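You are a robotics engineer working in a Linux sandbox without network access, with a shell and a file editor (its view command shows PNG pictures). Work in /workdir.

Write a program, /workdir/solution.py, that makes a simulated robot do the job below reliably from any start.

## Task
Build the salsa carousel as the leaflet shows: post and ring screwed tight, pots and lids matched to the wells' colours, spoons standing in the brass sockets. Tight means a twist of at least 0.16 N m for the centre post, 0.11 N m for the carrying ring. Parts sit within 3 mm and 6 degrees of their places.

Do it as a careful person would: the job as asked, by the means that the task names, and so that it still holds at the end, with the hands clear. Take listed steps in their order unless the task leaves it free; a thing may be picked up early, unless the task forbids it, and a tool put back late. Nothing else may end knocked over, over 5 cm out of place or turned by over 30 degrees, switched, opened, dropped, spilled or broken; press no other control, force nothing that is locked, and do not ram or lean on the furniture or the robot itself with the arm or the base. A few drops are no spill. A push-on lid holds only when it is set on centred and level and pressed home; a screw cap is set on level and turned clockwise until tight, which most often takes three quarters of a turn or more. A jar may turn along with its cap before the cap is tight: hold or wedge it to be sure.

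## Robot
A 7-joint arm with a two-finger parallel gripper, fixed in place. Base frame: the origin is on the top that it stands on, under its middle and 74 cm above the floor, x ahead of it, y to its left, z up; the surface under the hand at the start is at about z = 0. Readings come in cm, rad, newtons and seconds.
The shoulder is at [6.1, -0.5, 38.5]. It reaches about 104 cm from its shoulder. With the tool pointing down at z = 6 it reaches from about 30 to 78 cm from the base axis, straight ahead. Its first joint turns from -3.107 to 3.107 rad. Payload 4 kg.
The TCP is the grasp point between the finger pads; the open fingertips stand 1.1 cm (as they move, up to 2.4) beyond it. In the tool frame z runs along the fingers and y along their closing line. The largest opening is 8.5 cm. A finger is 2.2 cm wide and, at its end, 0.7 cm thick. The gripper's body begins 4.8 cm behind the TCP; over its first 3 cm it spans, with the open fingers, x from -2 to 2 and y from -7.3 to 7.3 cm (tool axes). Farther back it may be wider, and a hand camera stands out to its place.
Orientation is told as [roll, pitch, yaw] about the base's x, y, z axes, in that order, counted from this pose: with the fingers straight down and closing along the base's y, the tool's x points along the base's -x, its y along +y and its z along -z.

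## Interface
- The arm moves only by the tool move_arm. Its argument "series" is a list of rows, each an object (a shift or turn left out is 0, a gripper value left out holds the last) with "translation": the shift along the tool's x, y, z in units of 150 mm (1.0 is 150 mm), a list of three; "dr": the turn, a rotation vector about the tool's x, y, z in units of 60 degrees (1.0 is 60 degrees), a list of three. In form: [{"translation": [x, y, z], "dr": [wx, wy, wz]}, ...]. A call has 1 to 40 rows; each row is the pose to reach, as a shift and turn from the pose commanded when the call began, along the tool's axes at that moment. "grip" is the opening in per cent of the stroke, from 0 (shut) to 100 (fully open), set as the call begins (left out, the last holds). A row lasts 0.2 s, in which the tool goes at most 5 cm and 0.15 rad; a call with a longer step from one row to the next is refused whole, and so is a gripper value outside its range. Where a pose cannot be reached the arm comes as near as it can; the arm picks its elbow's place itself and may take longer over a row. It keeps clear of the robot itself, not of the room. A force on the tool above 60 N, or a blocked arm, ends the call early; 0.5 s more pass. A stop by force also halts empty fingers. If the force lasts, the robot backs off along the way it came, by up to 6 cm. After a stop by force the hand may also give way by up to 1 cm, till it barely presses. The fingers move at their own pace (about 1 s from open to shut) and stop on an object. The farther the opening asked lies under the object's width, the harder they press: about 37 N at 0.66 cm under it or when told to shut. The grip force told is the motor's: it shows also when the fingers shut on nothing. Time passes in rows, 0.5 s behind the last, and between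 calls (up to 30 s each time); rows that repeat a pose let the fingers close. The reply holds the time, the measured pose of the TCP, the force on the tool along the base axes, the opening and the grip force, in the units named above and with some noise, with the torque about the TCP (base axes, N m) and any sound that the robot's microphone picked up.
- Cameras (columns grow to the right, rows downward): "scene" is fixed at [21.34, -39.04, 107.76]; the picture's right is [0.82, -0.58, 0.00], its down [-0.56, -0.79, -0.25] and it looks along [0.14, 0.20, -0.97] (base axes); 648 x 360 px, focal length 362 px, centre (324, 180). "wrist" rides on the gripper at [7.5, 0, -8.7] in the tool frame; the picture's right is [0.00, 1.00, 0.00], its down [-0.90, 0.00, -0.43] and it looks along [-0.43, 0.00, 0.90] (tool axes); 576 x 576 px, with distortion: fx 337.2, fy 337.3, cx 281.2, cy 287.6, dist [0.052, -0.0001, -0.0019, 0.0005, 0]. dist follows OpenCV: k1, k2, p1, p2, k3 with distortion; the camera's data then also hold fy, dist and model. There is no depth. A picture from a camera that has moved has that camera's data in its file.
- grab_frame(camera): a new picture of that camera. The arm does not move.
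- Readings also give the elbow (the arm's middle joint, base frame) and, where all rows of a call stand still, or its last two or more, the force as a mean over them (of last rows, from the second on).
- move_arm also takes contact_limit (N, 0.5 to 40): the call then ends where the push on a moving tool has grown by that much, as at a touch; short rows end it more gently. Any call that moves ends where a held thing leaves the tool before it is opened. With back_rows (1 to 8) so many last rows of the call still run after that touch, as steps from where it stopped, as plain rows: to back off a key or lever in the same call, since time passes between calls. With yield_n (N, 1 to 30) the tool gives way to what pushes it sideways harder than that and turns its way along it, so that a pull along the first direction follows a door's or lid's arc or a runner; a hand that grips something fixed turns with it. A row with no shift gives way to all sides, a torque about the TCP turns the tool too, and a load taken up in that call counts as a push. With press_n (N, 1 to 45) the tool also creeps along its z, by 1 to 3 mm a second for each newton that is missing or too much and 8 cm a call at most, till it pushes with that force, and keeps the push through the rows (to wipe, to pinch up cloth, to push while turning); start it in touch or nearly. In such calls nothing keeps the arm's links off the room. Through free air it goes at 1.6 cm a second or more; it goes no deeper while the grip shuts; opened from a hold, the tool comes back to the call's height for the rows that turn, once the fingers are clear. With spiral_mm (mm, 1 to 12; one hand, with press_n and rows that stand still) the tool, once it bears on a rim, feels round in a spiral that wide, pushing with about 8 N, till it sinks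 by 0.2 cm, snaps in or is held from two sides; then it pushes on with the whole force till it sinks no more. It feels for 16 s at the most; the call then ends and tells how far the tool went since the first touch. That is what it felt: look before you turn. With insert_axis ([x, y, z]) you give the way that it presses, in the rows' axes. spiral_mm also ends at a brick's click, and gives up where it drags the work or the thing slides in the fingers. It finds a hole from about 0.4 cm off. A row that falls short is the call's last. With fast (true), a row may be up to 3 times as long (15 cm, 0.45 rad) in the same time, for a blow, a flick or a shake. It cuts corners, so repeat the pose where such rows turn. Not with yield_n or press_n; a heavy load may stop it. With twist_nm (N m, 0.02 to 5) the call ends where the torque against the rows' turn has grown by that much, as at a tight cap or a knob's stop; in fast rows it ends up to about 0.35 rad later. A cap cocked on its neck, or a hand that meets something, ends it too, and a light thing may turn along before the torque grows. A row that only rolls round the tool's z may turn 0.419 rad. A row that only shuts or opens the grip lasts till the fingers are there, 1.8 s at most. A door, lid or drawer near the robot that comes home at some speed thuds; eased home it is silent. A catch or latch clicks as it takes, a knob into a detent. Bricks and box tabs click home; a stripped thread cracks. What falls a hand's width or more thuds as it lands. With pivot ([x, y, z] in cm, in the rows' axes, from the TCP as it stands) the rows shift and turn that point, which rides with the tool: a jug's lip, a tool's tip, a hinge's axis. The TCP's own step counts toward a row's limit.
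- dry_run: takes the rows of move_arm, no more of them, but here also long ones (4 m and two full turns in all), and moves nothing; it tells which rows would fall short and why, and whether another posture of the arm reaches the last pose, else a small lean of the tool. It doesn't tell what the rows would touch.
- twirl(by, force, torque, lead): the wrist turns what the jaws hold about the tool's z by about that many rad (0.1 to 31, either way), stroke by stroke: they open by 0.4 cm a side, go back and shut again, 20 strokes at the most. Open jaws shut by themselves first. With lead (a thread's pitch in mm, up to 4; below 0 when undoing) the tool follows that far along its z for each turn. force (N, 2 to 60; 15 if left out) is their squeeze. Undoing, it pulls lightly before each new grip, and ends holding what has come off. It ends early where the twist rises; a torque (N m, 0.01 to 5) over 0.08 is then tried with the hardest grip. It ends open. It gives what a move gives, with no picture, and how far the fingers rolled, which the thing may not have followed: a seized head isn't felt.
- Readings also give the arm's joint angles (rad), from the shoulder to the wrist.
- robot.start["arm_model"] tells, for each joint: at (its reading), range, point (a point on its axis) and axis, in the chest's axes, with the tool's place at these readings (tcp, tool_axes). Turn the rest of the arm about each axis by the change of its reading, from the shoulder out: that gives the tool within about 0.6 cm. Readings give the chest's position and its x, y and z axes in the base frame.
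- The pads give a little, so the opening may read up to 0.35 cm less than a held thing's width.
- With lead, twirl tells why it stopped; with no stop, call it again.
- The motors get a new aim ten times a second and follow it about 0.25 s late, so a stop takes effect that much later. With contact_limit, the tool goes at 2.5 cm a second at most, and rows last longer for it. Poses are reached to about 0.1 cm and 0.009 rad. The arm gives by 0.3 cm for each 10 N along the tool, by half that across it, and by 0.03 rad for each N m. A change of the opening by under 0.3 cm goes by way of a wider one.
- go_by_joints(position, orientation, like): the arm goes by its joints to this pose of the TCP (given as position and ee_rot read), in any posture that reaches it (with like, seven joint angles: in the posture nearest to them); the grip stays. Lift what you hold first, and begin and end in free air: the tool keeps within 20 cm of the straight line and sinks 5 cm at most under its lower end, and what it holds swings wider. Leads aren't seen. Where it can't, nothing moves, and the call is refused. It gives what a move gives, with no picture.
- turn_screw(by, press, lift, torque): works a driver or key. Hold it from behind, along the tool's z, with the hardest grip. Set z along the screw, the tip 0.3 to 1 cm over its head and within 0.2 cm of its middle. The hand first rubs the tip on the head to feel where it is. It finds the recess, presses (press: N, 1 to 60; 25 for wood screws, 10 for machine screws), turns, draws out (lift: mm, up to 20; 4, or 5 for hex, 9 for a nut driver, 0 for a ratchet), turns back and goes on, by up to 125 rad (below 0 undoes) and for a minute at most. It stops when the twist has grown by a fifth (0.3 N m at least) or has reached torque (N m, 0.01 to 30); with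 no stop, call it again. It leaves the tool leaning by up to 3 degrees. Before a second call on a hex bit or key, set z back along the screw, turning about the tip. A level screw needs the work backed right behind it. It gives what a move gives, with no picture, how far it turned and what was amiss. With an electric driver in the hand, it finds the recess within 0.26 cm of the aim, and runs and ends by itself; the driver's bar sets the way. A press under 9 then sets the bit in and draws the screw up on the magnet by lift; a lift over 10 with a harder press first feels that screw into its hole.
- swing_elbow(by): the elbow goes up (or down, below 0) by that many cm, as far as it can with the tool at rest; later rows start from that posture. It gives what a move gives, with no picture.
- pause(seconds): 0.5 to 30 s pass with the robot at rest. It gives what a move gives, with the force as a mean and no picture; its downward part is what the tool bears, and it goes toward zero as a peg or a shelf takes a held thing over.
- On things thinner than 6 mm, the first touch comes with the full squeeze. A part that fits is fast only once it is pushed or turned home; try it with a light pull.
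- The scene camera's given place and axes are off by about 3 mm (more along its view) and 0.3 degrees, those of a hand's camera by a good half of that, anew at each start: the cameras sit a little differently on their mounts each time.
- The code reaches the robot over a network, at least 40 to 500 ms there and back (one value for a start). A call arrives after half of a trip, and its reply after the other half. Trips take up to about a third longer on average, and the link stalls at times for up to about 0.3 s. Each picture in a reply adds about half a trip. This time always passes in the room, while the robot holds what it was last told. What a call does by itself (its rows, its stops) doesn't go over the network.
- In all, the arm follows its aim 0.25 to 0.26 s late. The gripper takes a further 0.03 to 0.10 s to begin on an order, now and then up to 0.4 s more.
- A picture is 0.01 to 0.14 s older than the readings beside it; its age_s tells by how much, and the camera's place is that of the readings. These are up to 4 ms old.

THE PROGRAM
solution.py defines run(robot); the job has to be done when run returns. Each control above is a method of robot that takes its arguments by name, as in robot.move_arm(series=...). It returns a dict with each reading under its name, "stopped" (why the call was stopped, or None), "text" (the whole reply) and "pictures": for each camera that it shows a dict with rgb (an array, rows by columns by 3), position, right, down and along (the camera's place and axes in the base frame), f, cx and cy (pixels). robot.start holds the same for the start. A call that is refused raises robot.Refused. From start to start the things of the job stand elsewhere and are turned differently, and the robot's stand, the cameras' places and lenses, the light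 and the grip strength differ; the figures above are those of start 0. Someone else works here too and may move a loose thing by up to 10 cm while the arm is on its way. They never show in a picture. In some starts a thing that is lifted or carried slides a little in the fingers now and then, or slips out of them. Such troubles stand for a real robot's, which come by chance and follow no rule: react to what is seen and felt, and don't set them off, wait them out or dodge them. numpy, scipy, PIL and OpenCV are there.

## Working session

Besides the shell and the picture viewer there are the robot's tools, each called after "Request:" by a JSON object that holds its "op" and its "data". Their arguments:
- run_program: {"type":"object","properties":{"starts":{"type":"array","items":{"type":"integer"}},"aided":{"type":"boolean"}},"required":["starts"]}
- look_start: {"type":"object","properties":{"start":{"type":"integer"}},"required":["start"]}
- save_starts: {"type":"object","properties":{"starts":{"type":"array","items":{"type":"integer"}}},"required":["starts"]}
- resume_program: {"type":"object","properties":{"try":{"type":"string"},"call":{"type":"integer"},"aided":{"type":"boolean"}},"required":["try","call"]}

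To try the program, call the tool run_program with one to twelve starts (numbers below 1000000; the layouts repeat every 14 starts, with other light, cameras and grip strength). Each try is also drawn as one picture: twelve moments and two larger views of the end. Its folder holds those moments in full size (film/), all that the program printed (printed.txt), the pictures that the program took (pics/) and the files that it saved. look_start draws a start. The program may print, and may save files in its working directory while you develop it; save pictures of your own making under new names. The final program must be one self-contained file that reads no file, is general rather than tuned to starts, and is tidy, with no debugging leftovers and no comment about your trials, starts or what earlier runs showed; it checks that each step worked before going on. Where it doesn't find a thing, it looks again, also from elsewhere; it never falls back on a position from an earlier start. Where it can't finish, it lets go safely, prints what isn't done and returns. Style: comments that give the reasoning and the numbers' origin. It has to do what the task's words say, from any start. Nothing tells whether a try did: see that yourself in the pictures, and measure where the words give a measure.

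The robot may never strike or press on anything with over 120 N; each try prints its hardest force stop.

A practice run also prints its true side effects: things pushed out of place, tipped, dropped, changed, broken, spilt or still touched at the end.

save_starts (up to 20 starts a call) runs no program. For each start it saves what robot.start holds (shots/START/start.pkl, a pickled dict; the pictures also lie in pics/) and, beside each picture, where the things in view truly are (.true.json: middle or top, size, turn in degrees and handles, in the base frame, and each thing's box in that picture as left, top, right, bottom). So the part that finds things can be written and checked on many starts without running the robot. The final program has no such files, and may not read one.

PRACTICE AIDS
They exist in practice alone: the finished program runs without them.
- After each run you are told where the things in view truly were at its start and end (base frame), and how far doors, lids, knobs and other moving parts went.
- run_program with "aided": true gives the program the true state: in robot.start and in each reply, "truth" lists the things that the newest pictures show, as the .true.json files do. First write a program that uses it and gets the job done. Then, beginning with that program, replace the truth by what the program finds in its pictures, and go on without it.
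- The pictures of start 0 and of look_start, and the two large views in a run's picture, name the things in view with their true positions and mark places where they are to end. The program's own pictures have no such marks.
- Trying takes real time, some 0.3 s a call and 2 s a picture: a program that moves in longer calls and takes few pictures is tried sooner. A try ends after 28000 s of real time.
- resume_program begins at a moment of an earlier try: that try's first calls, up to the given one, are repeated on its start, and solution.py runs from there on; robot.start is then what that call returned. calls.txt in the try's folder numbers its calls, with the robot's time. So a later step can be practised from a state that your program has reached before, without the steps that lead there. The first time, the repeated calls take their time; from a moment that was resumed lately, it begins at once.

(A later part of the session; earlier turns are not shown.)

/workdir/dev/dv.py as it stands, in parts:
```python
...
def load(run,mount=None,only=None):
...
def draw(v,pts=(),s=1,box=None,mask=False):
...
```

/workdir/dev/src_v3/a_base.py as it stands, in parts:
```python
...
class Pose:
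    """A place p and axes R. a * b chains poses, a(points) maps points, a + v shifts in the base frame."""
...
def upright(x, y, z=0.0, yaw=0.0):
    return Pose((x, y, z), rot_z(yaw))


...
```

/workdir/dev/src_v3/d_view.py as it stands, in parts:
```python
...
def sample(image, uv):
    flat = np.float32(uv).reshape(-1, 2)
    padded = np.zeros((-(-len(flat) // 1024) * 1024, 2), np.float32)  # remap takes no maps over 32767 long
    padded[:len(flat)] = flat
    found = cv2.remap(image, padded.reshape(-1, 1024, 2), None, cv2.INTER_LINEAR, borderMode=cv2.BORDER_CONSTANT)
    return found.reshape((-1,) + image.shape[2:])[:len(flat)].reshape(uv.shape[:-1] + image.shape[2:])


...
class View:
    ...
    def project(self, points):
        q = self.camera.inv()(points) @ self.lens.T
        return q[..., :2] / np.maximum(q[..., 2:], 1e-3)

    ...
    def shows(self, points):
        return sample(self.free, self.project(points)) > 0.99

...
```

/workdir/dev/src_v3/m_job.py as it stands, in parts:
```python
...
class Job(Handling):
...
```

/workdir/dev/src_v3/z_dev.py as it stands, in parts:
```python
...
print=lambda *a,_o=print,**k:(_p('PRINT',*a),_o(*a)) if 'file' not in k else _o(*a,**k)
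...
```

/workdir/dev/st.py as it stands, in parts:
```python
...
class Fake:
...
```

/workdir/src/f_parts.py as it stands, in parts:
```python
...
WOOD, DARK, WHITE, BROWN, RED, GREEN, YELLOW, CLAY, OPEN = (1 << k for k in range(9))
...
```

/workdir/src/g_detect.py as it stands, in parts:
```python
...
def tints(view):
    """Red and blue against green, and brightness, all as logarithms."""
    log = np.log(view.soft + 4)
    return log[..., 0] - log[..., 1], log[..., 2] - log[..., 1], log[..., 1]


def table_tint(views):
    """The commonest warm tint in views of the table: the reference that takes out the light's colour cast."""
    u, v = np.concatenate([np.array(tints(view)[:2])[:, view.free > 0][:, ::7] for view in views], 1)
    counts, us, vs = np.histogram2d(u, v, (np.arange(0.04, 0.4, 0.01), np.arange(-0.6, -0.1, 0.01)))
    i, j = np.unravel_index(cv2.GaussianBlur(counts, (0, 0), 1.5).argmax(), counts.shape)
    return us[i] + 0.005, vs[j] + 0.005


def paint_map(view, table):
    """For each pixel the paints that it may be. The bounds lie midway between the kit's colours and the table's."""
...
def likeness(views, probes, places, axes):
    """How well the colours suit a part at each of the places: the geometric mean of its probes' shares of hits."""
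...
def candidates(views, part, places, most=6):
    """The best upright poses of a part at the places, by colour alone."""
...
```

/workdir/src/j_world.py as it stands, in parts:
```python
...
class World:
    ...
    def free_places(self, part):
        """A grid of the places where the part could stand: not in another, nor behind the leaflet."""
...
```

Request:
{"op": "run_program", "data": {"starts": [56,57,58,60,61,62,64,65,66,67,68,69], "aided": true}}

```text
start 56: the program ran to its end; ended at 1594 s after 745 calls; force stops 0; side effects: none; picture: runs/021_start56/film.png
truly, at the start (base frame, cm): carousel foot middle [36.0, -5.9, 3.9], turned -35.0 degrees; bearing ring middle [42.1, 13.7, 0.5], turned 63.0 degrees; turntable middle [24.0, 18.0, 1.9], turned -42.0 degrees; salsa pot middle [39.2, -31.3, 2.6], turned 49.0 degrees; pot lid middle [56.7, -33.5, 1.7], turned 63.0 degrees; salsa spoon middle [61.5, -8.2, 6.0], turned -19.0 degrees; salsa pot middle [49.7, -40.4, 2.6], turned 15.0 degrees; pot lid middle [51.9, -12.6, 1.7], turned 27.0 degrees; salsa spoon middle [67.1, -10.1, 6.0], turned -19.0 degrees; salsa pot middle [46.3, -21.2, 2.6], turned 41.0 degrees; pot lid middle [59.9, -18.5, 1.7], turned 50.0 degrees; salsa spoon middle [72.8, -12.1, 6.0], turned -19.0 degrees; centre post middle [45.9, 6.9, 4.8], turned 49.0 degrees; carrying ring middle [52.4, 1.5, 2.7], turned -74.0 degrees; salsa carousel leaflet middle [55.4, 22.6, 13.3], turned -45.0 degrees; spoon block middle [67.1, -10.1, 1.5], turned -19.0 degrees
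truly, at the end (base frame, cm): turntable middle [36.0, -5.9, 4.7], turned 3.0 degrees; salsa pot middle [30.8, -9.3, 6.2], turned -17.0 degrees; pot lid middle [30.9, -9.3, 9.9], turned -53.0 degrees; salsa spoon middle [42.2, -2.0, 9.6], turned 123.0 degrees; salsa pot middle [41.6, -8.7, 6.2], turned 17.0 degrees; pot lid middle [41.6, -8.6, 9.9], turned 15.0 degrees; salsa spoon middle [36.4, -13.3, 9.6], turned 3.0 degrees; salsa pot middle [35.7, 0.2, 6.2], turned 170.0 degrees; pot lid middle [35.7, 0.1, 9.9], turned 161.0 degrees; salsa spoon middle [29.5, -2.5, 9.6], turned -117.0 degrees; centre post middle [36.0, -5.9, 11.3], turned -113.0 degrees; carrying ring middle [36.0, -5.9, 17.7], turned -83.0 degrees; salsa carousel leaflet middle [55.4, 22.6, 13.3], turned -45.0 degrees
plan S
centre post: it has slid in the fingers
carrying ring: it has slid in the fingers
yellow pot: the yellow pot is not where it was
spoon 1: it does not go into its seat
done []
calls 745 pics 136 real 3086 cpu 615

start 57: the program ran to its end; ended at 1133 s after 615 calls; force stops 0; side effects: none; picture: runs/021_start57/film.png
truly, at the start (base frame, cm): carousel foot middle [29.5, 24.9, 3.9], turned -1.0 degrees; bearing ring middle [20.2, 39.5, 0.5], turned 80.0 degrees; turntable middle [4.2, 32.6, 1.9], turned 6.0 degrees; salsa pot middle [55.6, 18.6, 2.6], turned 74.0 degrees; pot lid middle [64.8, 29.2, 1.7], turned 92.0 degrees; salsa spoon middle [45.1, 36.8, 6.0], turned 3.0 degrees; salsa pot middle [66.1, 16.0, 2.6], turned 88.0 degrees; pot lid middle [44.6, 29.1, 1.7], turned 98.0 degrees; salsa spoon middle [51.1, 37.1, 6.0], turned 3.0 degrees; salsa pot middle [44.6, 19.0, 2.6], turned 53.0 degrees; pot lid middle [56.3, 28.4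, 1.7], turned 80.0 degrees; salsa spoon middle [57.0, 37.5, 6.0], turned 3.0 degrees; centre post middle [30.1, 41.4, 4.8], turned 66.0 degrees; carrying ring middle [38.1, 42.4, 2.7], turned 5.0 degrees; spoon block middle [51.1, 37.1, 1.5], turned 3.0 degrees
truly, at the end (base frame, cm): turntable middle [29.6, 24.9, 4.7], turned -33.0 degrees; salsa pot middle [23.4, 25.2, 6.2], turned -124.0 degrees; pot lid middle [23.5, 25.3, 9.9], turned 178.0 degrees; salsa spoon middle [26.3, 31.5, 9.6], turned -155.0 degrees; salsa pot middle [32.3, 19.3, 6.2], turned -5.0 degrees; pot lid middle [32.3, 19.4, 9.9], turned 80.0 degrees; salsa spoon middle [25.4, 18.7, 9.6], turned -33.0 degrees; salsa pot middle [33.0, 30.0, 6.2], turned 65.0 degrees; pot lid middle [33.0, 30.0, 9.9], turned 106.0 degrees; salsa spoon middle [37.0, 24.4, 9.6], turned 87.0 degrees; centre post middle [29.6, 24.9, 11.3], turned 177.0 degrees; carrying ring middle [29.6, 24.9, 17.7], turned -23.0 degrees; salsa carousel leaflet middle [32.5, 55.6, 13.3], turned 2.0 degrees; spoon block middle [51.1, 37.2, 1.5], turned 3.0 degrees
plan C
spoon 2: it slipped out of the fingers
spoon 2: it is not in its seat
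spoon 3: it slipped out of the fingers
done []
calls 615 pics 106 real 2481 cpu 346

start 58: the program ran to its end; ended at 1421 s after 755 calls; force stops 0; side effects: none; picture: runs/021_start58/film.png
truly, at the start (base frame, cm): carousel foot middle [31.6, 23.9, 3.9], turned -6.0 degrees; bearing ring middle [19.7, 40.9, 0.5], turned 88.0 degrees; turntable middle [4.3, 30.2, 1.9], turned -8.0 degrees; salsa pot middle [49.9, 9.3, 2.6], turned 93.0 degrees; pot lid middle [68.7, 28.6, 1.7], turned 118.0 degrees; salsa spoon middle [47.7, 37.8, 6.0], turned 8.0 degrees; salsa pot middle [61.5, 10.4, 2.6], turned 69.0 degrees; pot lid middle [45.9, 28.0, 1.7], turned 93.0 degrees; salsa spoon middle [53.6, 38.6, 6.0], turned 8.0 degrees; salsa pot middle [35.1, 7.3, 2.6], turned 117.0 degrees; pot lid middle [46.3, 19.3, 1.7], turned 81.0 degrees; salsa spoon middle [59.6, 39.5, 6.0], turned 8.0 degrees; centre post middle [28.6, 39.4, 4.8], turned 117.0 degrees; carrying ring middle [40.9, 39.9, 2.7], turned 1.0 degrees
truly, at the end (base frame, cm): turntable middle [31.6, 23.9, 4.7], turned -40.0 degrees; salsa pot middle [25.6, 25.0, 6.2], turned -112.0 degrees; pot lid middle [25.6, 25.0, 9.9], turned 12.0 degrees; salsa spoon middle [29.0, 30.9, 9.6], turned -161.0 degrees; salsa pot middle [33.8, 18.1, 6.2], turned -10.0 degrees; pot lid middle [33.7, 18.1, 9.9], turned -25.0 degrees; salsa spoon middle [26.8, 18.3, 9.6], turned -40.0 degrees; salsa pot middle [35.5, 28.7, 6.2], turned -165.0 degrees; pot lid middle [35.5, 28.7, 9.9], turned 101.0 degrees; salsa spoon middle [38.8, 22.7, 9.6], turned 80.0 degrees; centre post middle [31.6, 23.9, 11.3], turned -152.0 degrees; carrying ring middle [31.6, 23.9, 17.7], turned -23.0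 degrees; salsa carousel leaflet middle [34.6, 55.5, 13.3], turned 1.0 degrees; spoon block middle [53.5, 38.6, 1.5], turned 8.0 degrees
plan B
yellow pot: it slipped out of the fingers
green pot: it slipped out of the fingers
green lid: it slipped out of the fingers
spoon 3: it does not go into its seat
spoon 3: it keeps changing its place
spoon 3: the spoon 3 is not where it was
done []
calls 755 pics 131 real 2721 cpu 316

start 60: the program ran to its end; ended at 1249 s after 685 calls; force stops 0; side effects: none; picture: runs/021_start60/film.png
truly, at the start (base frame, cm): carousel foot middle [30.2, 26.6, 3.9], turned 17.0 degrees; bearing ring middle [19.1, 41.1, 0.5], turned 83.0 degrees; turntable middle [4.9, 27.8, 1.9], turned 2.0 degrees; salsa pot middle [55.5, 18.3, 2.6], turned 61.0 degrees; pot lid middle [65.5, 35.0, 1.7], turned 70.0 degrees; salsa spoon middle [45.8, 38.1, 6.0], turned 8.0 degrees; salsa pot middle [65.4, 21.0, 2.6], turned 95.0 degrees; pot lid middle [46.0, 27.9, 1.7], turned 83.0 degrees; salsa spoon middle [51.8, 39.0, 6.0], turned 8.0 degrees; salsa pot middle [45.6, 19.2, 2.6], turned 76.0 degrees; pot lid middle [54.3, 30.7, 1.7], turned 87.0 degrees; salsa spoon middle [57.7, 39.9, 6.0], turned 8.0 degrees; centre post middle [29.6, 41.6, 4.8], turned 97.0 degrees; carrying ring middle [37.0, 40.7, 2.7], turned -7.0 degrees; salsa carousel leaflet middle [28.8, 56.3, 13.3], turned 2.0 degrees; spoon block middle [51.8, 39.0, 1.5], turned 8.0 degrees
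truly, at the end (base frame, cm): turntable middle [30.1, 26.6, 4.7], turned -44.0 degrees; salsa pot middle [24.2, 28.1, 6.2], turned -145.0 degrees; pot lid middle [24.2, 28.2, 9.9], turned -54.0 degrees; salsa spoon middle [28.2, 33.8, 9.6], turned -164.0 degrees; salsa pot middle [31.8, 20.7, 6.2], turned 6.0 degrees; pot lid middle [31.7, 20.7, 9.9], turned -32.0 degrees; salsa spoon middle [25.0, 21.3, 9.6], turned -44.0 degrees; salsa pot middle [34.5, 31.0, 6.2], turned 140.0 degrees; pot lid middle [34.4, 31.0, 9.9], turned 118.0 degrees; salsa spoon middle [37.4, 24.8, 9.6], turned 75.0 degrees; centre post middle [30.2, 26.6, 11.3], turned 122.0 degrees; carrying ring middle [30.2, 26.6, 17.7], turned -23.0 degrees; salsa carousel leaflet middle [28.8, 56.3, 13.3], turned 2.0 degrees; spoon block middle [51.9, 39.0, 1.5], turned 8.0 degrees
plan S
centre post: it has slid in the fingers
carrying ring: it has slid in the fingers
yellow pot: it slipped out of the fingers
green lid: the green lid is not where it was
done []
calls 685 pics 131 real 2317 cpu 435

start 61: the program ran to its end; ended at 132 s after 29 calls; force stops 0; side effects: none; picture: runs/021_start61/film.png
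truly, at the start (base frame, cm): carousel foot middle [29.0, 24.6, 3.9], turned 3.0 degrees; bearing ring middle [19.5, 41.3, 0.5], turned 85.0 degrees; turntable middle [4.2, 29.6, 1.9], turned 7.0 degrees; salsa pot middle [50.8, 6.9, 2.6], turned 99.0 degrees; pot lid middle [69.0, 29.4, 1.7], turned 79.0 degrees; salsa spoon middle [52.2, 37.9, 6.0], turned 17.0 degrees; salsa pot middle [54.4, 20.5, 2.6], turned 104.0 degrees; pot lid middle [42.6, 23.1, 1.7], turned 88.0 degrees; salsa spoon middle [58.0, 39.7, 6.0], turned 17.0 degrees; salsa pot middle [36.7, 10.0, 2.6], turned 80.0 degrees; pot lid middle [52.1, 29.6, 1.7], turned 109.0 degrees; salsa spoon middle [63.7, 41.4, 6.0], turned 17.0 degrees; centre post middle [26.2, 38.2, 4.8], turned 59.0 degrees; carrying ring middle [45.8, 37.8, 2.7], turned -21.0 degrees; salsa carousel leaflet middle [23.7, 55.7, 13.3], turned 0.0 degrees; spoon block middle [58.0, 39.7, 1.5], turned 17.0 degrees
truly, at the end (base frame, cm): carousel foot middle [29.0, 24.6, 3.9], turned 3.0 degrees; bearing ring middle [19.5, 41.3, 0.5], turned 85.0 degrees; turntable middle [4.2, 29.6, 1.9], turned 7.0 degrees; salsa pot middle [50.8, 6.9, 2.6], turned 99.0 degrees; pot lid middle [69.0, 29.4, 1.7], turned 79.0 degrees; salsa spoon middle [52.2, 37.9, 6.0], turned 17.0 degrees; salsa pot middle [54.4, 20.5, 2.6], turned 104.0 degrees; pot lid middle [42.6, 23.1, 1.7], turned 88.0 degrees; salsa spoon middle [58.0, 39.7, 6.0], turned 17.0 degrees; salsa pot middle [36.7, 10.0, 2.6], turned 80.0 degrees; pot lid middle [52.1, 29.6, 1.7], turned 109.0 degrees; salsa spoon middle [63.7, 41.4, 6.0], turned 17.0 degrees; centre post middle [26.2, 38.2, 4.8], turned 59.0 degrees; carrying ring middle [45.8, 37.8, 2.7], turned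 -21.0 degrees; salsa carousel leaflet middle [23.7, 55.7, 13.3], turned 0.0 degrees
plan C
the leaflet or the foot is not to be seen
calls 29 pics 12 real 287 cpu 84

start 62: the program ran to its end; ended at 567 s after 262 calls; force stops 0; side effects: none; picture: runs/021_start62/film.png
truly, at the start (base frame, cm): carousel foot middle [30.5, 23.6, 3.9], turned 3.0 degrees; bearing ring middle [19.6, 37.5, 0.5], turned 112.0 degrees; turntable middle [3.0, 28.2, 1.9], turned 0.0 degrees; salsa pot middle [55.2, 14.1, 2.6], turned 65.0 degrees; pot lid middle [68.3, 31.6, 1.7], turned 88.0 degrees; salsa spoon middle [48.3, 38.1, 6.0], turned 10.0 degrees; salsa pot middle [65.5, 20.5, 2.6], turned 74.0 degrees; pot lid middle [45.8, 22.1, 1.7], turned 93.0 degrees; salsa spoon middle [54.2, 39.1, 6.0], turned 10.0 degrees; salsa pot middle [33.5, 9.4, 2.6], turned 105.0 degrees; pot lid middle [55.4, 27.5, 1.7], turned 90.0 degrees; salsa spoon middle [60.1, 40.1, 6.0], turned 10.0 degrees; centre post middle [18.2, 26.9, 4.8], turned 85.0 degrees; carrying ring middle [39.3, 36.2, 2.7], turned -27.0 degrees; salsa carousel leaflet middle [39.6, 55.4, 13.3], turned -1.0 degrees; spoon block middle [54.2, 39.1, 1.5], turned 10.0 degrees
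truly, at the end (base frame, cm): carousel foot middle [30.6, 23.6, 3.9], turned 3.0 degrees; bearing ring middle [30.6, 23.6, 2.3], turned 86.0 degrees; turntable middle [3.0, 28.2, 1.9], turned 0.0 degrees; salsa pot middle [55.2, 14.1, 2.6], turned 65.0 degrees; pot lid middle [68.3, 31.6, 1.7], turned 88.0 degrees; salsa spoon middle [48.3, 38.1, 6.0], turned 10.0 degrees; salsa pot middle [65.5, 20.5, 2.6], turned 74.0 degrees; pot lid middle [45.8, 22.1, 1.7], turned 93.0 degrees; salsa spoon middle [54.2, 39.1, 6.0], turned 10.0 degrees; salsa pot middle [33.5, 9.4, 2.6], turned 105.0 degrees; pot lid middle [55.4, 27.5, 1.7], turned 90.0 degrees; salsa spoon middle [60.1, 40.1, 6.0], turned 10.0 degrees; centre post middle [18.2, 26.9, 4.8], turned 85.0 degrees; carrying ring middle [39.3, 36.2, 2.7], turned -27.0 degrees; salsa carousel leaflet middle [39.6, 55.4, 13.3], turned -1.0 degrees; spoon block middle [54.2, 39.1, 1.5], turned 10.0 degrees
plan B
bearing ring: it is not in its seat
bearing ring: the fingers did not close on it as they should
bearing ring: it is not in its seat
bearing ring: the bearing ring is not where it was
bearing ring: the bearing ring is not where it was
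bearing ring: the bearing ring is not where it was
bearing ring: the fingers did not close on it as they should
bearing ring: the bearing ring is not where it was
bearing ring: the bearing ring is not where it was
bearing ring: the bearing ring is not where it was
giving up on the bearing ring
calls 262 pics 82 real 924 cpu 94

start 64: the program ran to its end; ended at 1031 s after 603 calls; force stops 0; side effects: none; picture: runs/021_start64/film.png
truly, at the start (base frame, cm): carousel foot middle [29.4, 23.8, 3.9], turned 3.0 degrees; bearing ring middle [19.0, 38.6, 0.5], turned 103.0 degrees; turntable middle [2.3, 32.0, 1.9], turned 5.0 degrees; salsa pot middle [54.2, 14.5, 2.6], turned 107.0 degrees; pot lid middle [64.0, 37.9, 1.7], turned 103.0 degrees; salsa spoon middle [40.9, 36.9, 6.0], turned 6.0 degrees; salsa pot middle [64.0, 17.9, 2.6], turned 103.0 degrees; pot lid middle [45.9, 27.0, 1.7], turned 99.0 degrees; salsa spoon middle [46.9, 37.6, 6.0], turned 6.0 degrees; salsa pot middle [41.9, 8.8, 2.6], turned 110.0 degrees; pot lid middle [58.9, 27.8, 1.7], turned 104.0 degrees; salsa spoon middle [52.8, 38.3, 6.0], turned 6.0 degrees; centre post middle [27.8, 41.8, 4.8], turned 92.0 degrees; carrying ring middle [33.2, 37.6, 2.7], turned -2.0 degrees; spoon block middle [46.9, 37.6, 1.5], turned 6.0 degrees; salsa carousel leaflet middle [29.4, 55.8, 13.3], turned 1.0 degrees
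truly, at the end (base frame, cm): carousel foot middle [29.4, 23.8, 3.9], turned 3.0 degrees; turntable middle [29.5, 23.8, 4.7], turned -45.0 degrees; salsa pot middle [23.5, 25.3, 6.2], turned -99.0 degrees; pot lid middle [23.5, 25.4, 9.9], turned -43.0 degrees; salsa spoon middle [27.5, 30.9, 9.6], turned -163.0 degrees; salsa pot middle [31.1, 17.8, 6.2], turned 14.0 degrees; pot lid middle [31.1, 17.9, 9.9], turned 9.0 degrees; salsa spoon middle [24.3, 18.5, 9.6], turned -45.0 degrees; salsa pot middle [33.8, 28.1, 6.2], turned 141.0 degrees; pot lid middle [33.8, 28.1, 9.9], turned 119.0 degrees; salsa spoon middle [36.5, 21.9, 9.6], turned 74.0 degrees; centre post middle [29.4, 23.8, 11.3], turned 116.0 degrees; carrying ring middle [29.4, 23.8, 17.7], turned -23.0 degrees; spoon block middle [46.9, 37.6, 1.5], turned 7.0 degrees; salsa carousel leaflet middle [29.4, 55.8, 13.3], turned 1.0 degrees
plan S
centre post: it has slid in the fingers
carrying ring: it has slid in the fingers
done []
calls 603 pics 93 real 1790 cpu 115

start 65: the program ran to its end; ended at 1298 s after 716 calls; force stops 0; side effects: none; picture: runs/021_start65/film.png
truly, at the start (base frame, cm): carousel foot middle [29.5, 24.7, 3.9], turned -6.0 degrees; bearing ring middle [21.5, 38.8, 0.5], turned 99.0 degrees; turntable middle [4.9, 33.0, 1.9], turned 5.0 degrees; salsa pot middle [53.1, 21.4, 2.6], turned 82.0 degrees; pot lid middle [66.9, 27.9, 1.7], turned 62.0 degrees; salsa spoon middle [50.8, 39.0, 6.0], turned 6.0 degrees; salsa pot middle [62.8, 11.6, 2.6], turned 123.0 degrees; pot lid middle [44.8, 22.3, 1.7], turned 99.0 degrees; salsa spoon middle [56.8, 39.6, 6.0], turned 6.0 degrees; salsa pot middle [34.2, 8.5, 2.6], turned 79.0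 degrees; pot lid middle [49.1, 31.0, 1.7], turned 84.0 degrees; salsa spoon middle [62.7, 40.3, 6.0], turned 6.0 degrees; centre post middle [33.5, 42.9, 4.8], turned 99.0 degrees; carrying ring middle [42.1, 39.1, 2.7], turned -35.0 degrees
truly, at the end (base frame, cm): turntable middle [29.5, 24.8, 4.7], turned -45.0 degrees; salsa pot middle [23.5, 26.4, 6.2], turned -61.0 degrees; pot lid middle [23.6, 26.5, 9.9], turned 122.0 degrees; salsa spoon middle [27.6, 32.0, 9.6], turned -165.0 degrees; salsa pot middle [31.0, 18.8, 6.2], turned 33.0 degrees; pot lid middle [31.1, 18.9, 9.9], turned -5.0 degrees; salsa spoon middle [24.3, 19.5, 9.6], turned -46.0 degrees; salsa pot middle [33.9, 29.1, 6.2], turned 146.0 degrees; pot lid middle [33.9, 29.2, 9.9], turned -42.0 degrees; salsa spoon middle [36.7, 22.9, 9.6], turned 74.0 degrees; centre post middle [29.5, 24.8, 11.3], turned -130.0 degrees; carrying ring middle [29.5, 24.8, 17.7], turned -25.0 degrees; salsa carousel leaflet middle [32.5, 56.1, 13.3], turned -1.0 degrees; spoon block middle [56.8, 39.7, 1.5], turned 6.0 degrees
plan B
yellow pot: it slipped out of the fingers
red pot: it slipped out of the fingers
yellow lid: it slipped out of the fingers
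done []
calls 716 pics 132 real 2195 cpu 212

start 66: the program ran to its end; ended at 1194 s after 692 calls; force stops 0; side effects: none; picture: runs/021_start66/film.png
truly, at the start (base frame, cm): carousel foot middle [32.0, 27.4, 3.9], turned -3.0 degrees; bearing ring middle [20.3, 41.6, 0.5], turned 90.0 degrees; turntable middle [2.6, 31.2, 1.9], turned -18.0 degrees; salsa pot middle [46.7, 8.5, 2.6], turned 100.0 degrees; pot lid middle [68.0, 33.4, 1.7], turned 123.0 degrees; salsa spoon middle [47.5, 40.2, 6.0], turned 9.0 degrees; salsa pot middle [58.5, 18.1, 2.6], turned 82.0 degrees; pot lid middle [45.3, 31.8, 1.7], turned 84.0 degrees; salsa spoon middle [53.5, 41.2, 6.0], turned 9.0 degrees; salsa pot middle [49.6, 20.8, 2.6], turned 74.0 degrees; pot lid middle [54.5, 32.2, 1.7], turned 91.0 degrees; salsa spoon middle [59.4, 42.2, 6.0], turned 9.0 degrees; centre post middle [18.4, 34.0, 4.8], turned 77.0 degrees; carrying ring middle [39.3, 39.9, 2.7], turned -5.0 degrees; spoon block middle [53.5, 41.2, 1.5], turned 9.0 degrees; salsa carousel leaflet middle [31.0, 55.7, 13.3], turned 1.0 degrees
truly, at the end (base frame, cm): carousel foot middle [32.1, 27.4, 3.9], turned -3.0 degrees; turntable middle [32.0, 27.3, 4.7], turned -27.0 degrees; pot lid middle [25.9, 27.1, 9.9], turned 38.0 degrees; salsa spoon middle [28.0, 33.6, 9.6], turned -144.0 degrees; salsa pot middle [35.3, 22.2, 6.2], turned 24.0 degrees; pot lid middle [35.3, 22.1, 9.9], turned 10.0 degrees; salsa spoon middle [28.6, 20.8, 9.6], turned -29.0 degrees; salsa pot middle [34.8, 32.8, 6.3], turned 105.0 degrees; pot lid middle [34.7, 32.9, 9.9], turned 115.0 degrees; salsa spoon middle [39.4, 27.7, 9.6], turned 91.0 degrees; centre post middle [32.1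, 27.4, 11.3], turned 160.0 degrees; carrying ring middle [32.1, 27.4, 17.7], turned -22.0 degrees; salsa carousel leaflet middle [31.0, 55.7, 13.3], turned 1.0 degrees; spoon block middle [53.4, 41.3, 1.5], turned 9.0 degrees
plan C
spoon 2: it slipped out of the fingers
spoon 3: it slipped out of the fingers
done []
calls 692 pics 120 real 2636 cpu 454

start 67: the program ran to its end; ended at 1178 s after 668 calls; force stops 0; side effects: none; picture: runs/021_start67/film.png
truly, at the start (base frame, cm): carousel foot middle [29.2, 25.2, 3.9], turned 20.0 degrees; bearing ring middle [19.9, 41.5, 0.5], turned 90.0 degrees; turntable middle [4.1, 33.2, 1.9], turned 6.0 degrees; salsa pot middle [54.9, 15.6, 2.6], turned 70.0 degrees; pot lid middle [68.4, 31.4, 1.7], turned 87.0 degrees; salsa spoon middle [52.8, 38.9, 6.0], turned 9.0 degrees; salsa pot middle [63.6, 17.1, 2.6], turned 95.0 degrees; pot lid middle [45.7, 29.5, 1.7], turned 89.0 degrees; salsa spoon middle [58.7, 39.8, 6.0], turned 9.0 degrees; salsa pot middle [45.2, 19.5, 2.6], turned 92.0 degrees; pot lid middle [58.4, 31.5, 1.7], turned 103.0 degrees; salsa spoon middle [64.6, 40.8, 6.0], turned 9.0 degrees; centre post middle [29.9, 40.2, 4.8], turned 56.0 degrees; carrying ring middle [43.7, 37.8, 2.7], turned 15.0 degrees; salsa carousel leaflet middle [29.0, 55.6, 13.3], turned -1.0 degrees; spoon block middle [58.7, 39.8, 1.5], turned 9.0 degrees
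truly, at the end (base frame, cm): turntable middle [29.1, 25.3, 4.7], turned -44.0 degrees; salsa pot middle [23.1, 26.9, 6.2], turned -155.0 degrees; pot lid middle [23.2, 26.9, 9.9], turned -17.0 degrees; salsa spoon middle [27.1, 32.4, 9.6], turned -164.0 degrees; salsa pot middle [30.7, 19.4, 6.2], turned 5.0 degrees; pot lid middle [30.6, 19.4, 9.9], turned 0.0 degrees; salsa spoon middle [23.9, 20.0, 9.6], turned -44.0 degrees; salsa pot middle [33.3, 29.8, 6.2], turned 107.0 degrees; pot lid middle [33.4, 29.8, 9.9], turned 179.0 degrees; salsa spoon middle [36.2, 23.5, 9.6], turned 75.0 degrees; centre post middle [29.1, 25.3, 11.3], turned 172.0 degrees; carrying ring middle [29.1, 25.3, 17.7], turned -22.0 degrees; salsa carousel leaflet middle [29.0, 55.6, 13.3], turned -1.0 degrees
plan C
spoon 1: it slipped out of the fingers
spoon 3: it slipped out of the fingers
spoon 3: it is not in its seat
done []
calls 668 pics 118 real 2633 cpu 429

start 68: the program ran to its end; ended at 1217 s after 635 calls; force stops 0; side effects: none; picture: runs/021_start68/film.png
truly, at the start (base frame, cm): carousel foot middle [29.7, 26.2, 3.9], turned -25.0 degrees; bearing ring middle [20.7, 41.8, 0.5], turned 90.0 degrees; turntable middle [5.8, 32.2, 1.9], turned 0.0 degrees; salsa pot middle [53.0, 16.0, 2.6], turned 77.0 degrees; pot lid middle [63.1, 21.2, 1.7], turned 93.0 degrees; salsa spoon middle [49.9, 37.9, 6.0], turned 0.0 degrees; salsa pot middle [63.3, 8.4, 2.6], turned 108.0 degrees; pot lid middle [45.3, 31.1, 1.7], turned 88.0 degrees; salsa spoon middle [55.9, 37.9, 6.0], turned 0.0 degrees; salsa pot middle [35.1, 7.4, 2.6], turned 107.0 degrees; pot lid middle [53.4, 29.0, 1.7], turned 84.0 degrees; salsa spoon middle [61.9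, 38.0, 6.0], turned 0.0 degrees; centre post middle [27.5, 40.8, 4.8], turned 88.0 degrees; carrying ring middle [35.5, 40.1, 2.7], turned -3.0 degrees; salsa carousel leaflet middle [30.9, 56.2, 13.3], turned 1.0 degrees; spoon block middle [55.9, 37.9, 1.5], turned 0.0 degrees
truly, at the end (base frame, cm): turntable middle [29.7, 26.3, 4.7], turned -15.0 degrees; salsa pot middle [23.8, 24.6, 6.2], turned -134.0 degrees; pot lid middle [23.7, 24.7, 9.9], turned -119.0 degrees; salsa spoon middle [24.5, 31.6, 9.6], turned -134.0 degrees; salsa pot middle [34.1, 21.9, 6.2], turned 49.0 degrees; pot lid middle [34.2, 21.9, 9.9], turned 103.0 degrees; salsa spoon middle [27.8, 19.2, 9.6], turned -15.0 degrees; salsa pot middle [31.3, 32.2, 6.2], turned 167.0 degrees; pot lid middle [31.3, 32.3, 9.9], turned 129.0 degrees; salsa spoon middle [36.8, 28.2, 9.6], turned 105.0 degrees; centre post middle [29.7, 26.2, 11.3], turned -161.0 degrees; carrying ring middle [29.7, 26.2, 17.7], turned 156.0 degrees; salsa carousel leaflet middle [30.9, 56.2, 13.3], turned 1.0 degrees; spoon block middle [55.9, 37.9, 1.5], turned 0.0 degrees
plan C
spoon 1: it slipped out of the fingers
spoon 2: it slipped out of the fingers
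done []
calls 635 pics 111 real 4418 cpu 2177

start 69: the program ran to its end; ended at 1069 s after 585 calls; force stops 0; side effects: none; picture: runs/021_start69/film.png
truly, at the start (base frame, cm): carousel foot middle [27.9, 27.9, 3.9], turned -5.0 degrees; bearing ring middle [21.1, 41.9, 0.5], turned 93.0 degrees; turntable middle [3.2, 29.3, 1.9], turned -6.0 degrees; salsa pot middle [46.6, 11.3, 2.6], turned 102.0 degrees; pot lid middle [68.1, 30.6, 1.7], turned 109.0 degrees; salsa spoon middle [48.7, 36.2, 6.0], turned 13.0 degrees; salsa pot middle [62.7, 20.6, 2.6], turned 125.0 degrees; pot lid middle [41.7, 26.0, 1.7], turned 91.0 degrees; salsa spoon middle [54.5, 37.6, 6.0], turned 13.0 degrees; salsa pot middle [37.7, 9.5, 2.6], turned 70.0 degrees; pot lid middle [52.5, 21.9, 1.7], turned 123.0 degrees; salsa spoon middle [60.4, 38.9, 6.0], turned 13.0 degrees; centre post middle [28.4, 42.0, 4.8], turned 89.0 degrees; carrying ring middle [33.9, 42.8, 2.7], turned -11.0 degrees; spoon block middle [54.5, 37.6, 1.5], turned 13.0 degrees; salsa carousel leaflet middle [24.5, 56.6, 13.3], turned 0.0 degrees
truly, at the end (base frame, cm): turntable middle [27.8, 28.0, 4.7], turned -44.0 degrees; salsa pot middle [21.8, 29.6, 6.2], turned -107.0 degrees; pot lid middle [21.8, 29.6, 9.9], turned -11.0 degrees; salsa spoon middle [25.8, 35.1, 9.6], turned -164.0 degrees; salsa pot middle [29.4, 22.1, 6.3], turned 50.0 degrees; pot lid middle [29.3, 22.1, 9.9], turned 17.0 degrees; salsa spoon middle [22.6, 22.6, 9.6], turned -44.0 degrees; salsa pot middle [32.1, 32.3, 6.2], turned 100.0 degrees; pot lid middle [32.0, 32.3, 9.9], turned 139.0 degrees; salsa spoon middle [35.0, 26.2, 9.6], turned 74.0 degrees; centre post middle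 [27.8, 27.9, 11.3], turned 172.0 degrees; carrying ring middle [27.8, 27.9, 17.7], turned 172.0 degrees; salsa carousel leaflet middle [24.5, 56.6, 13.3], turned 0.0 degrees; spoon block middle [54.6, 37.6, 1.5], turned 13.0 degrees
plan C
spoon 2: it slipped out of the fingers
spoon 3: it slipped out of the fingers
done []
calls 585 pics 93 real 1991 cpu 237
```

```bash
cd /workdir; grep -v "^  c " runs/021_start61/log.txt | cut -c1-150 | head -30; grep -v "^  c " runs/021_start62/log.txt | cut -c1-170 | head -48; cd dev; OMP_NUM_THREADS=1 python -c "
from dv import *
V=list(load('021_start61').values()); W=list(load('021_start62').values())
cv2.imwrite('/tmp/a.png',np.vstack([np.hstack([draw(v,[],0.8) for v in V[:4]]),np.hstack([draw(v,[],0.8) for v in (W[2],W[10],W[11],W[12])])]))
"
```

```text
PRINT plan C
SURVEY 
  find leaflet False      
  find foot True 0.78/405 0.79/405  [29.1,24.68,0.0] err [0.1,0.08,0.0] tilt 0.0/0  
  find leaflet False      
  find leaflet False      
  find leaflet False      
  find leaflet False      
  find leaflet False      
  find leaflet False      
  find leaflet False      
PRINT the leaflet or the foot is not to be seen
STAND_CLEAR 
PRINT calls 29 pics 12 real 287 cpu 84
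PRINT plan B
SURVEY 
  find leaflet True   [39.3,45.9,0.0] unseen  
  find foot True 0.81/416 0.80/416  [30.57,23.67,0.0] err [0.07,0.07,0.0] tilt 0.0/0  
  calibrate   0.85/59 0.95/192 0.95/217 (14 fits)     [0.153,-0.001,-0.052,-0.0019,-0.0015,0.0015]
  find turntable True 0.81/1321 0.81/1320  [3.0,28.18,0.0] err [-0.0,-0.02,0.03] yaw 0.0 tilt 0.0/0  
  find spoon block True 0.65/728 0.65/728 0.36/878 (8 fits)  [54.26,39.12,0.0] err [0.06,0.02,0.0] yaw -0.4 tilt 0.0/0  
  find yellow pot True 0.71/1071 0.71/1071  [33.5,9.38,0.0] err [0.0,-0.02,0.03] tilt 0.0/0  
  find red pot True 0.65/752 0.64/750  [55.15,13.97,0.0] err [-0.05,-0.13,0.03] tilt 0.0/0  
  find green pot True 0.65/482 0.65/482  [65.49,20.45,0.0] err [-0.01,-0.05,0.03] tilt 0.0/0  
  find yellow lid True 0.83/357 0.83/357 0.33/350 (4 fits)  [55.46,27.52,0.0] err [0.06,0.02,0.01] tilt 0.0/0  
  find red lid True 0.75/201 0.75/201 0.23/233 (4 fits)  [68.37,31.55,0.0] err [0.07,-0.05,0.01] tilt 0.0/0  
  find green lid True 0.77/457 0.76/457  [45.83,22.11,0.0] err [0.03,0.01,0.01] tilt 0.0/0  
  find bearing ring True 0.68/314 0.70/315 0.28/332 (4 fits)  [19.67,37.48,0.0] err [0.07,-0.02,0.0] tilt 0.0/0  
  find carrying ring True 0.71/436 0.71/436 0.26/421 (6 fits)  [39.29,36.2,0.0] err [-0.01,0.0,-0.04] yaw 0.7 tilt 0.0/0  
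  find centre post True 0.73/460 0.73/460 0.17/423 (12 fits)  [18.21,26.9,0.0] err [0.01,-0.0,-0.03] tilt 0.0/0  
  calibrate   0.85/59 1.00/11 0.87/95 (168 fits)     [0.1651,0.0576,-0.0649,0.0004,-0.0018,0.002]
TAKE bearing ring
  confirm bearing ring  0.66/88  [19.65,37.45,0.0] err [0.05,-0.05,0.0] tilt 0.0/0  
  confirm bearing ring  0.86/91  [19.63,37.4,0.0] err [0.03,-0.1,0.0] tilt 0.0/0  
LIFT bearing ring
SET_IN bearing ring
  measure_held bearing ring False 0.91/68  [30.62,23.56,10.81] err [0.02,-0.04,0.01] tilt 0.3/0 hand [-0.01,0.05,2.41][0.002,0.0,-1.0] 
  confirm foot  0.92/164  [30.56,23.52,0.0] err [0.06,-0.08,0.0] tilt 0.0/0  
LET_GO bearing ring
VERIFY bearing ring
  confirm foot  0.88/225  [30.55,23.53,0.0] err [0.05,-0.07,0.0] tilt 0.0/0  
  seated bearing ring False 0.73/69 misfit 1.46 off [-0.03,-0.06,0.14] [30.55,23.53,1.8] err [-0.05,-0.07,0.0] tilt 0.0/0  
  confirm foot  0.88/817  [30.57,23.56,0.0] err [0.07,-0.04,0.0] tilt 0.0/0  
  seated bearing ring False 0.84/257 0.74/265 misfit 0.08 off [-0.01,0.02,0.0] [30.57,23.56,1.8] err [-0.03,-0.04,0.0] tilt 0.0/0  
PRINT bearing ring: it is not in its seat
RECOVER 
LOCATE bearing ring
  search bearing ring  0.83/252 0.87/250 0.86/256 (24 fits) worth 0.87 at [30.6,23.55,2.59] tilt 10    
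  locate bearing ring    [30.58,23.64,2.1] err [0.0,-0.05,0.29] tilt 9.9/0  
  TRUTH bearing ring [([30.6, 23.6, 2.3], 0)]
  confirm foot  0.93/198  [30.55,23.53,0.0] err [0.05,-0.07,0.0] tilt 0.0/0  
TAKE bearing ring
  confirm bearing ring  0.70/71  [30.5,23.65,2.1] err [-0.09,-0.04,0.29] tilt 9.9/0  
  confirm bearing ring  0.59/71  [30.47,23.68,2.1] err [-0.16,-0.0,0.29] tilt 9.9/0  
PRINT bearing ring: the fingers did not close on it as they should
RECOVER 
LOCATE bearing ring
  search bearing ring  0.83/248 0.85/256 0.85/258 (24 fits) worth 0.85 at [30.56,23.6,2.59] tilt 9    
  locate bearing ring    [30.54,23.68,2.1] err [0.06,-0.0,0.29] tilt 9.5/0  
  TRUTH bearing ring [([30.5, 23.6, 2.3], 0)]
  confirm foot  0.92/198  [30.56,23.55,0.0] err [0.06,-0.05,0.0] tilt 0.0/0  
TAKE bearing ring
```

View /tmp/a.png

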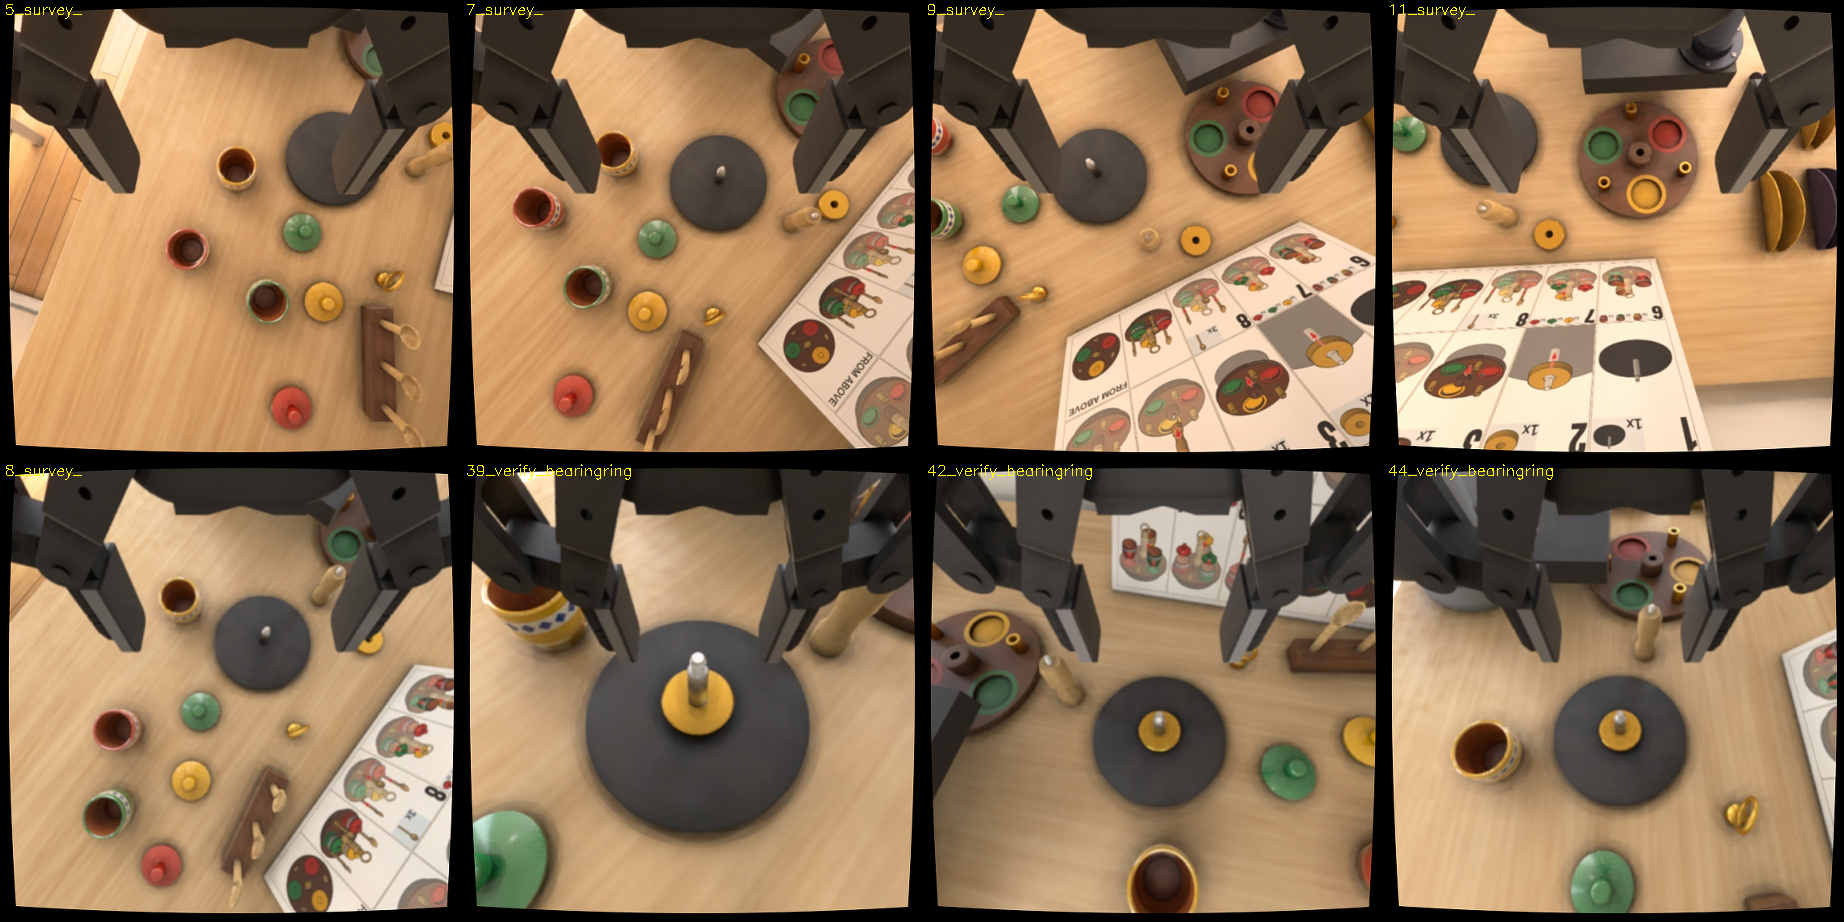

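Request:
{"op": "save_starts", "data": {"starts": [100,101,102,103,104,105,106,107,108,109,110,111,112,113,114,115,116,117,118,119]}}

```text
shots/100: start.pkl, pics/000_scene.true.json, pics/000_wrist.true.json
shots/101: start.pkl, pics/000_scene.true.json, pics/000_wrist.true.json
shots/102: start.pkl, pics/000_scene.true.json, pics/000_wrist.true.json
shots/103: start.pkl, pics/000_scene.true.json, pics/000_wrist.true.json
shots/104: start.pkl, pics/000_scene.true.json, pics/000_wrist.true.json
shots/105: start.pkl, pics/000_scene.true.json, pics/000_wrist.true.json
shots/106: start.pkl, pics/000_scene.true.json, pics/000_wrist.true.json
shots/107: start.pkl, pics/000_scene.true.json, pics/000_wrist.true.json
shots/108: start.pkl, pics/000_scene.true.json, pics/000_wrist.true.json
shots/109: start.pkl, pics/000_scene.true.json, pics/000_wrist.true.json
shots/110: start.pkl, pics/000_scene.true.json, pics/000_wrist.true.json
shots/111: start.pkl, pics/000_scene.true.json, pics/000_wrist.true.json
shots/112: start.pkl, pics/000_scene.true.json, pics/000_wrist.true.json
shots/113: start.pkl, pics/000_scene.true.json, pics/000_wrist.true.json
shots/114: start.pkl, pics/000_scene.true.json, pics/000_wrist.true.json
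shots/115: start.pkl, pics/000_scene.true.json, pics/000_wrist.true.json
shots/116: start.pkl, pics/000_scene.true.json, pics/000_wrist.true.json
shots/117: start.pkl, pics/000_scene.true.json, pics/000_wrist.true.json
shots/118: start.pkl, pics/000_scene.true.json, pics/000_wrist.true.json
shots/119: start.pkl, pics/000_scene.true.json, pics/000_wrist.true.json
```

```bash
cd /workdir/dev; cat > /tmp/q.py <<'E'
import sys; sys.path.insert(0,'/workdir/dev')
from st import *
for run in ('021_start61','021_start62','021_start57','018_start14'):
    V=list(load(run,only=lambda n:'survey' in n).values()); tint=table_tint(V[:4]); job=Job(Fake())
    t=[t for v in V for t in (v.truth or []) if 'leaflet' in t['name']]
    print(run,np.round(tint,2),len(t))
    if not t: continue
    t=t[0]; P=upright(*t['centre'][:2],0,np.radians(t['yaw']))*Pose((0,-9.6,0))
    for v in V[:4]:
        v.paints=paint_map(v,tint); u,w,l=tints(v); pts=P(job.leaflet.probes[2][1]); ok=v.shows(pts)
        if ok.any():
            uv=v.project(pts[ok]); print('  ',np.median(sample(u,uv)-tint[0]).round(2),np.median(sample(w,uv)-tint[1]).round(2),np.median(sample(v.soft,uv),0).round(), 'clip %.2f'%np.mean(v.soft[...,0]>250))
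    if run=='021_start61':
        cv2.imwrite('/tmp/a.png',np.hstack([np.uint8(np.dstack([(v.paints&k>0)*255 for k in (WHITE,WOOD,YELLOW)]))[::-1,::-1] for v in V[1:4]]))
        v=V[2]; 
        for uv in ((576-300,576-500),(576-450,576-320),(576-200,576-480),(576-500,576-520)): print(v.soft[uv[1],uv[0]])
E
OMP_NUM_THREADS=1 python /tmp/q.py
```

```text
021_start61 [ 0.29 -0.4 ] 6
   -0.14 0.25 [224. 194. 166.] clip 0.02
   -0.14 0.26 [232. 200. 172.] clip 0.00
   -0.14 0.26 [254. 218. 187.] clip 0.08
   -0.2 0.27 [255. 233. 203.] clip 0.14
[148.28911 138.52084 103.1066 ]
[128.26984 117.57639  92.66353]
[254.86461 227.60416 197.56758]
[238.71573 207.8171  180.17421]
021_start62 [ 0.21 -0.3 ] 6
   -0.17 0.25 [219. 210. 198.] clip 0.00
   -0.16 0.25 [234. 223. 210.] clip 0.00
   -0.16 0.23 [230. 218. 203.] clip 0.00
021_start57 [ 0.21 -0.34] 6
   -0.15 0.23 [185. 175. 155.] clip 0.00
   -0.15 0.25 [201. 190. 173.] clip 0.00
   -0.16 0.25 [211. 201. 183.] clip 0.00
   -0.17 0.26 [215. 207. 190.] clip 0.00
018_start14 [ 0.24 -0.34] 6
   -0.17 0.26 [225. 208. 190.] clip 0.00
   -0.16 0.25 [244. 228. 207.] clip 0.01
   -0.16 0.25 [219. 202. 182.] clip 0.00
```

```bash
cd /workdir/dev; cat > /tmp/q.py <<'E'
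import sys; sys.path.insert(0,'/workdir/dev')
from st import *
for run in ['021_start61']:
    V=list(load(run,only=lambda n:'survey' in n).values()); tint=table_tint(V[:4]); job=Job(Fake())
    for v in V: v.paints=paint_map(v,tint)
    for n in 4,6,12:
        C=candidates(V[:n],job.leaflet,job.free_places(job.leaflet))
        print([(round(s,2),P.p.round(1),round(P.yaw,2)) for s,P in C])
        P=C[0][1]; print([round(likeness(V[:n],[pr],P.p[None],P.R)[0],2) for pr in job.leaflet.probes])
    cols=[(255,0,0),(0,255,0),(0,0,255),(0,255,255)]
    cv2.imwrite('/tmp/a.png',np.vstack([np.hstack([draw(v,[(v.project(P(pr[1])),c) for pr,c in zip(job.leaflet.probes,cols)]) for v in V[1:4]]),np.hstack([np.uint8(np.dstack([(v.paints&k>0)*255 for k in (WHITE,WOOD,YELLOW)]))[::-1,::-1] for v in V[1:4]])]))
E
OMP_NUM_THREADS=1 python /tmp/q.py
```

```text
[(np.float64(0.98), array([23.2, 46.6,  0. ]), np.float64(0.0)), (np.float64(0.7), array([-2. , 63.4,  0. ]), np.float64(-0.98))]
[np.float64(1.0), np.float64(1.0), np.float64(1.0), np.float64(0.93)]
[(np.float64(0.98), array([23.2, 46.6,  0. ]), np.float64(0.0)), (np.float64(0.71), array([ 65.2, -36. ,   0. ]), np.float64(-1.58)), (np.float64(0.7), array([-2. , 63.4,  0. ]), np.float64(-0.98))]
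[np.float64(1.0), np.float64(1.0), np.float64(1.0), np.float64(0.93)]
[(np.float64(0.99), array([23.9, 46.6,  0. ]), np.float64(0.0)), (np.float64(0.82), array([-2. , 66.2,  0. ]), np.float64(-1.33)), (np.float64(0.82), array([46.3, 66.9,  0. ]), np.float64(1.52)), (np.float64(0.72), array([ 84.1, -14.3,   0. ]), np.float64(3.13))]
[np.float64(1.0), np.float64(1.0), np.float64(1.0), np.float64(0.97)]
```

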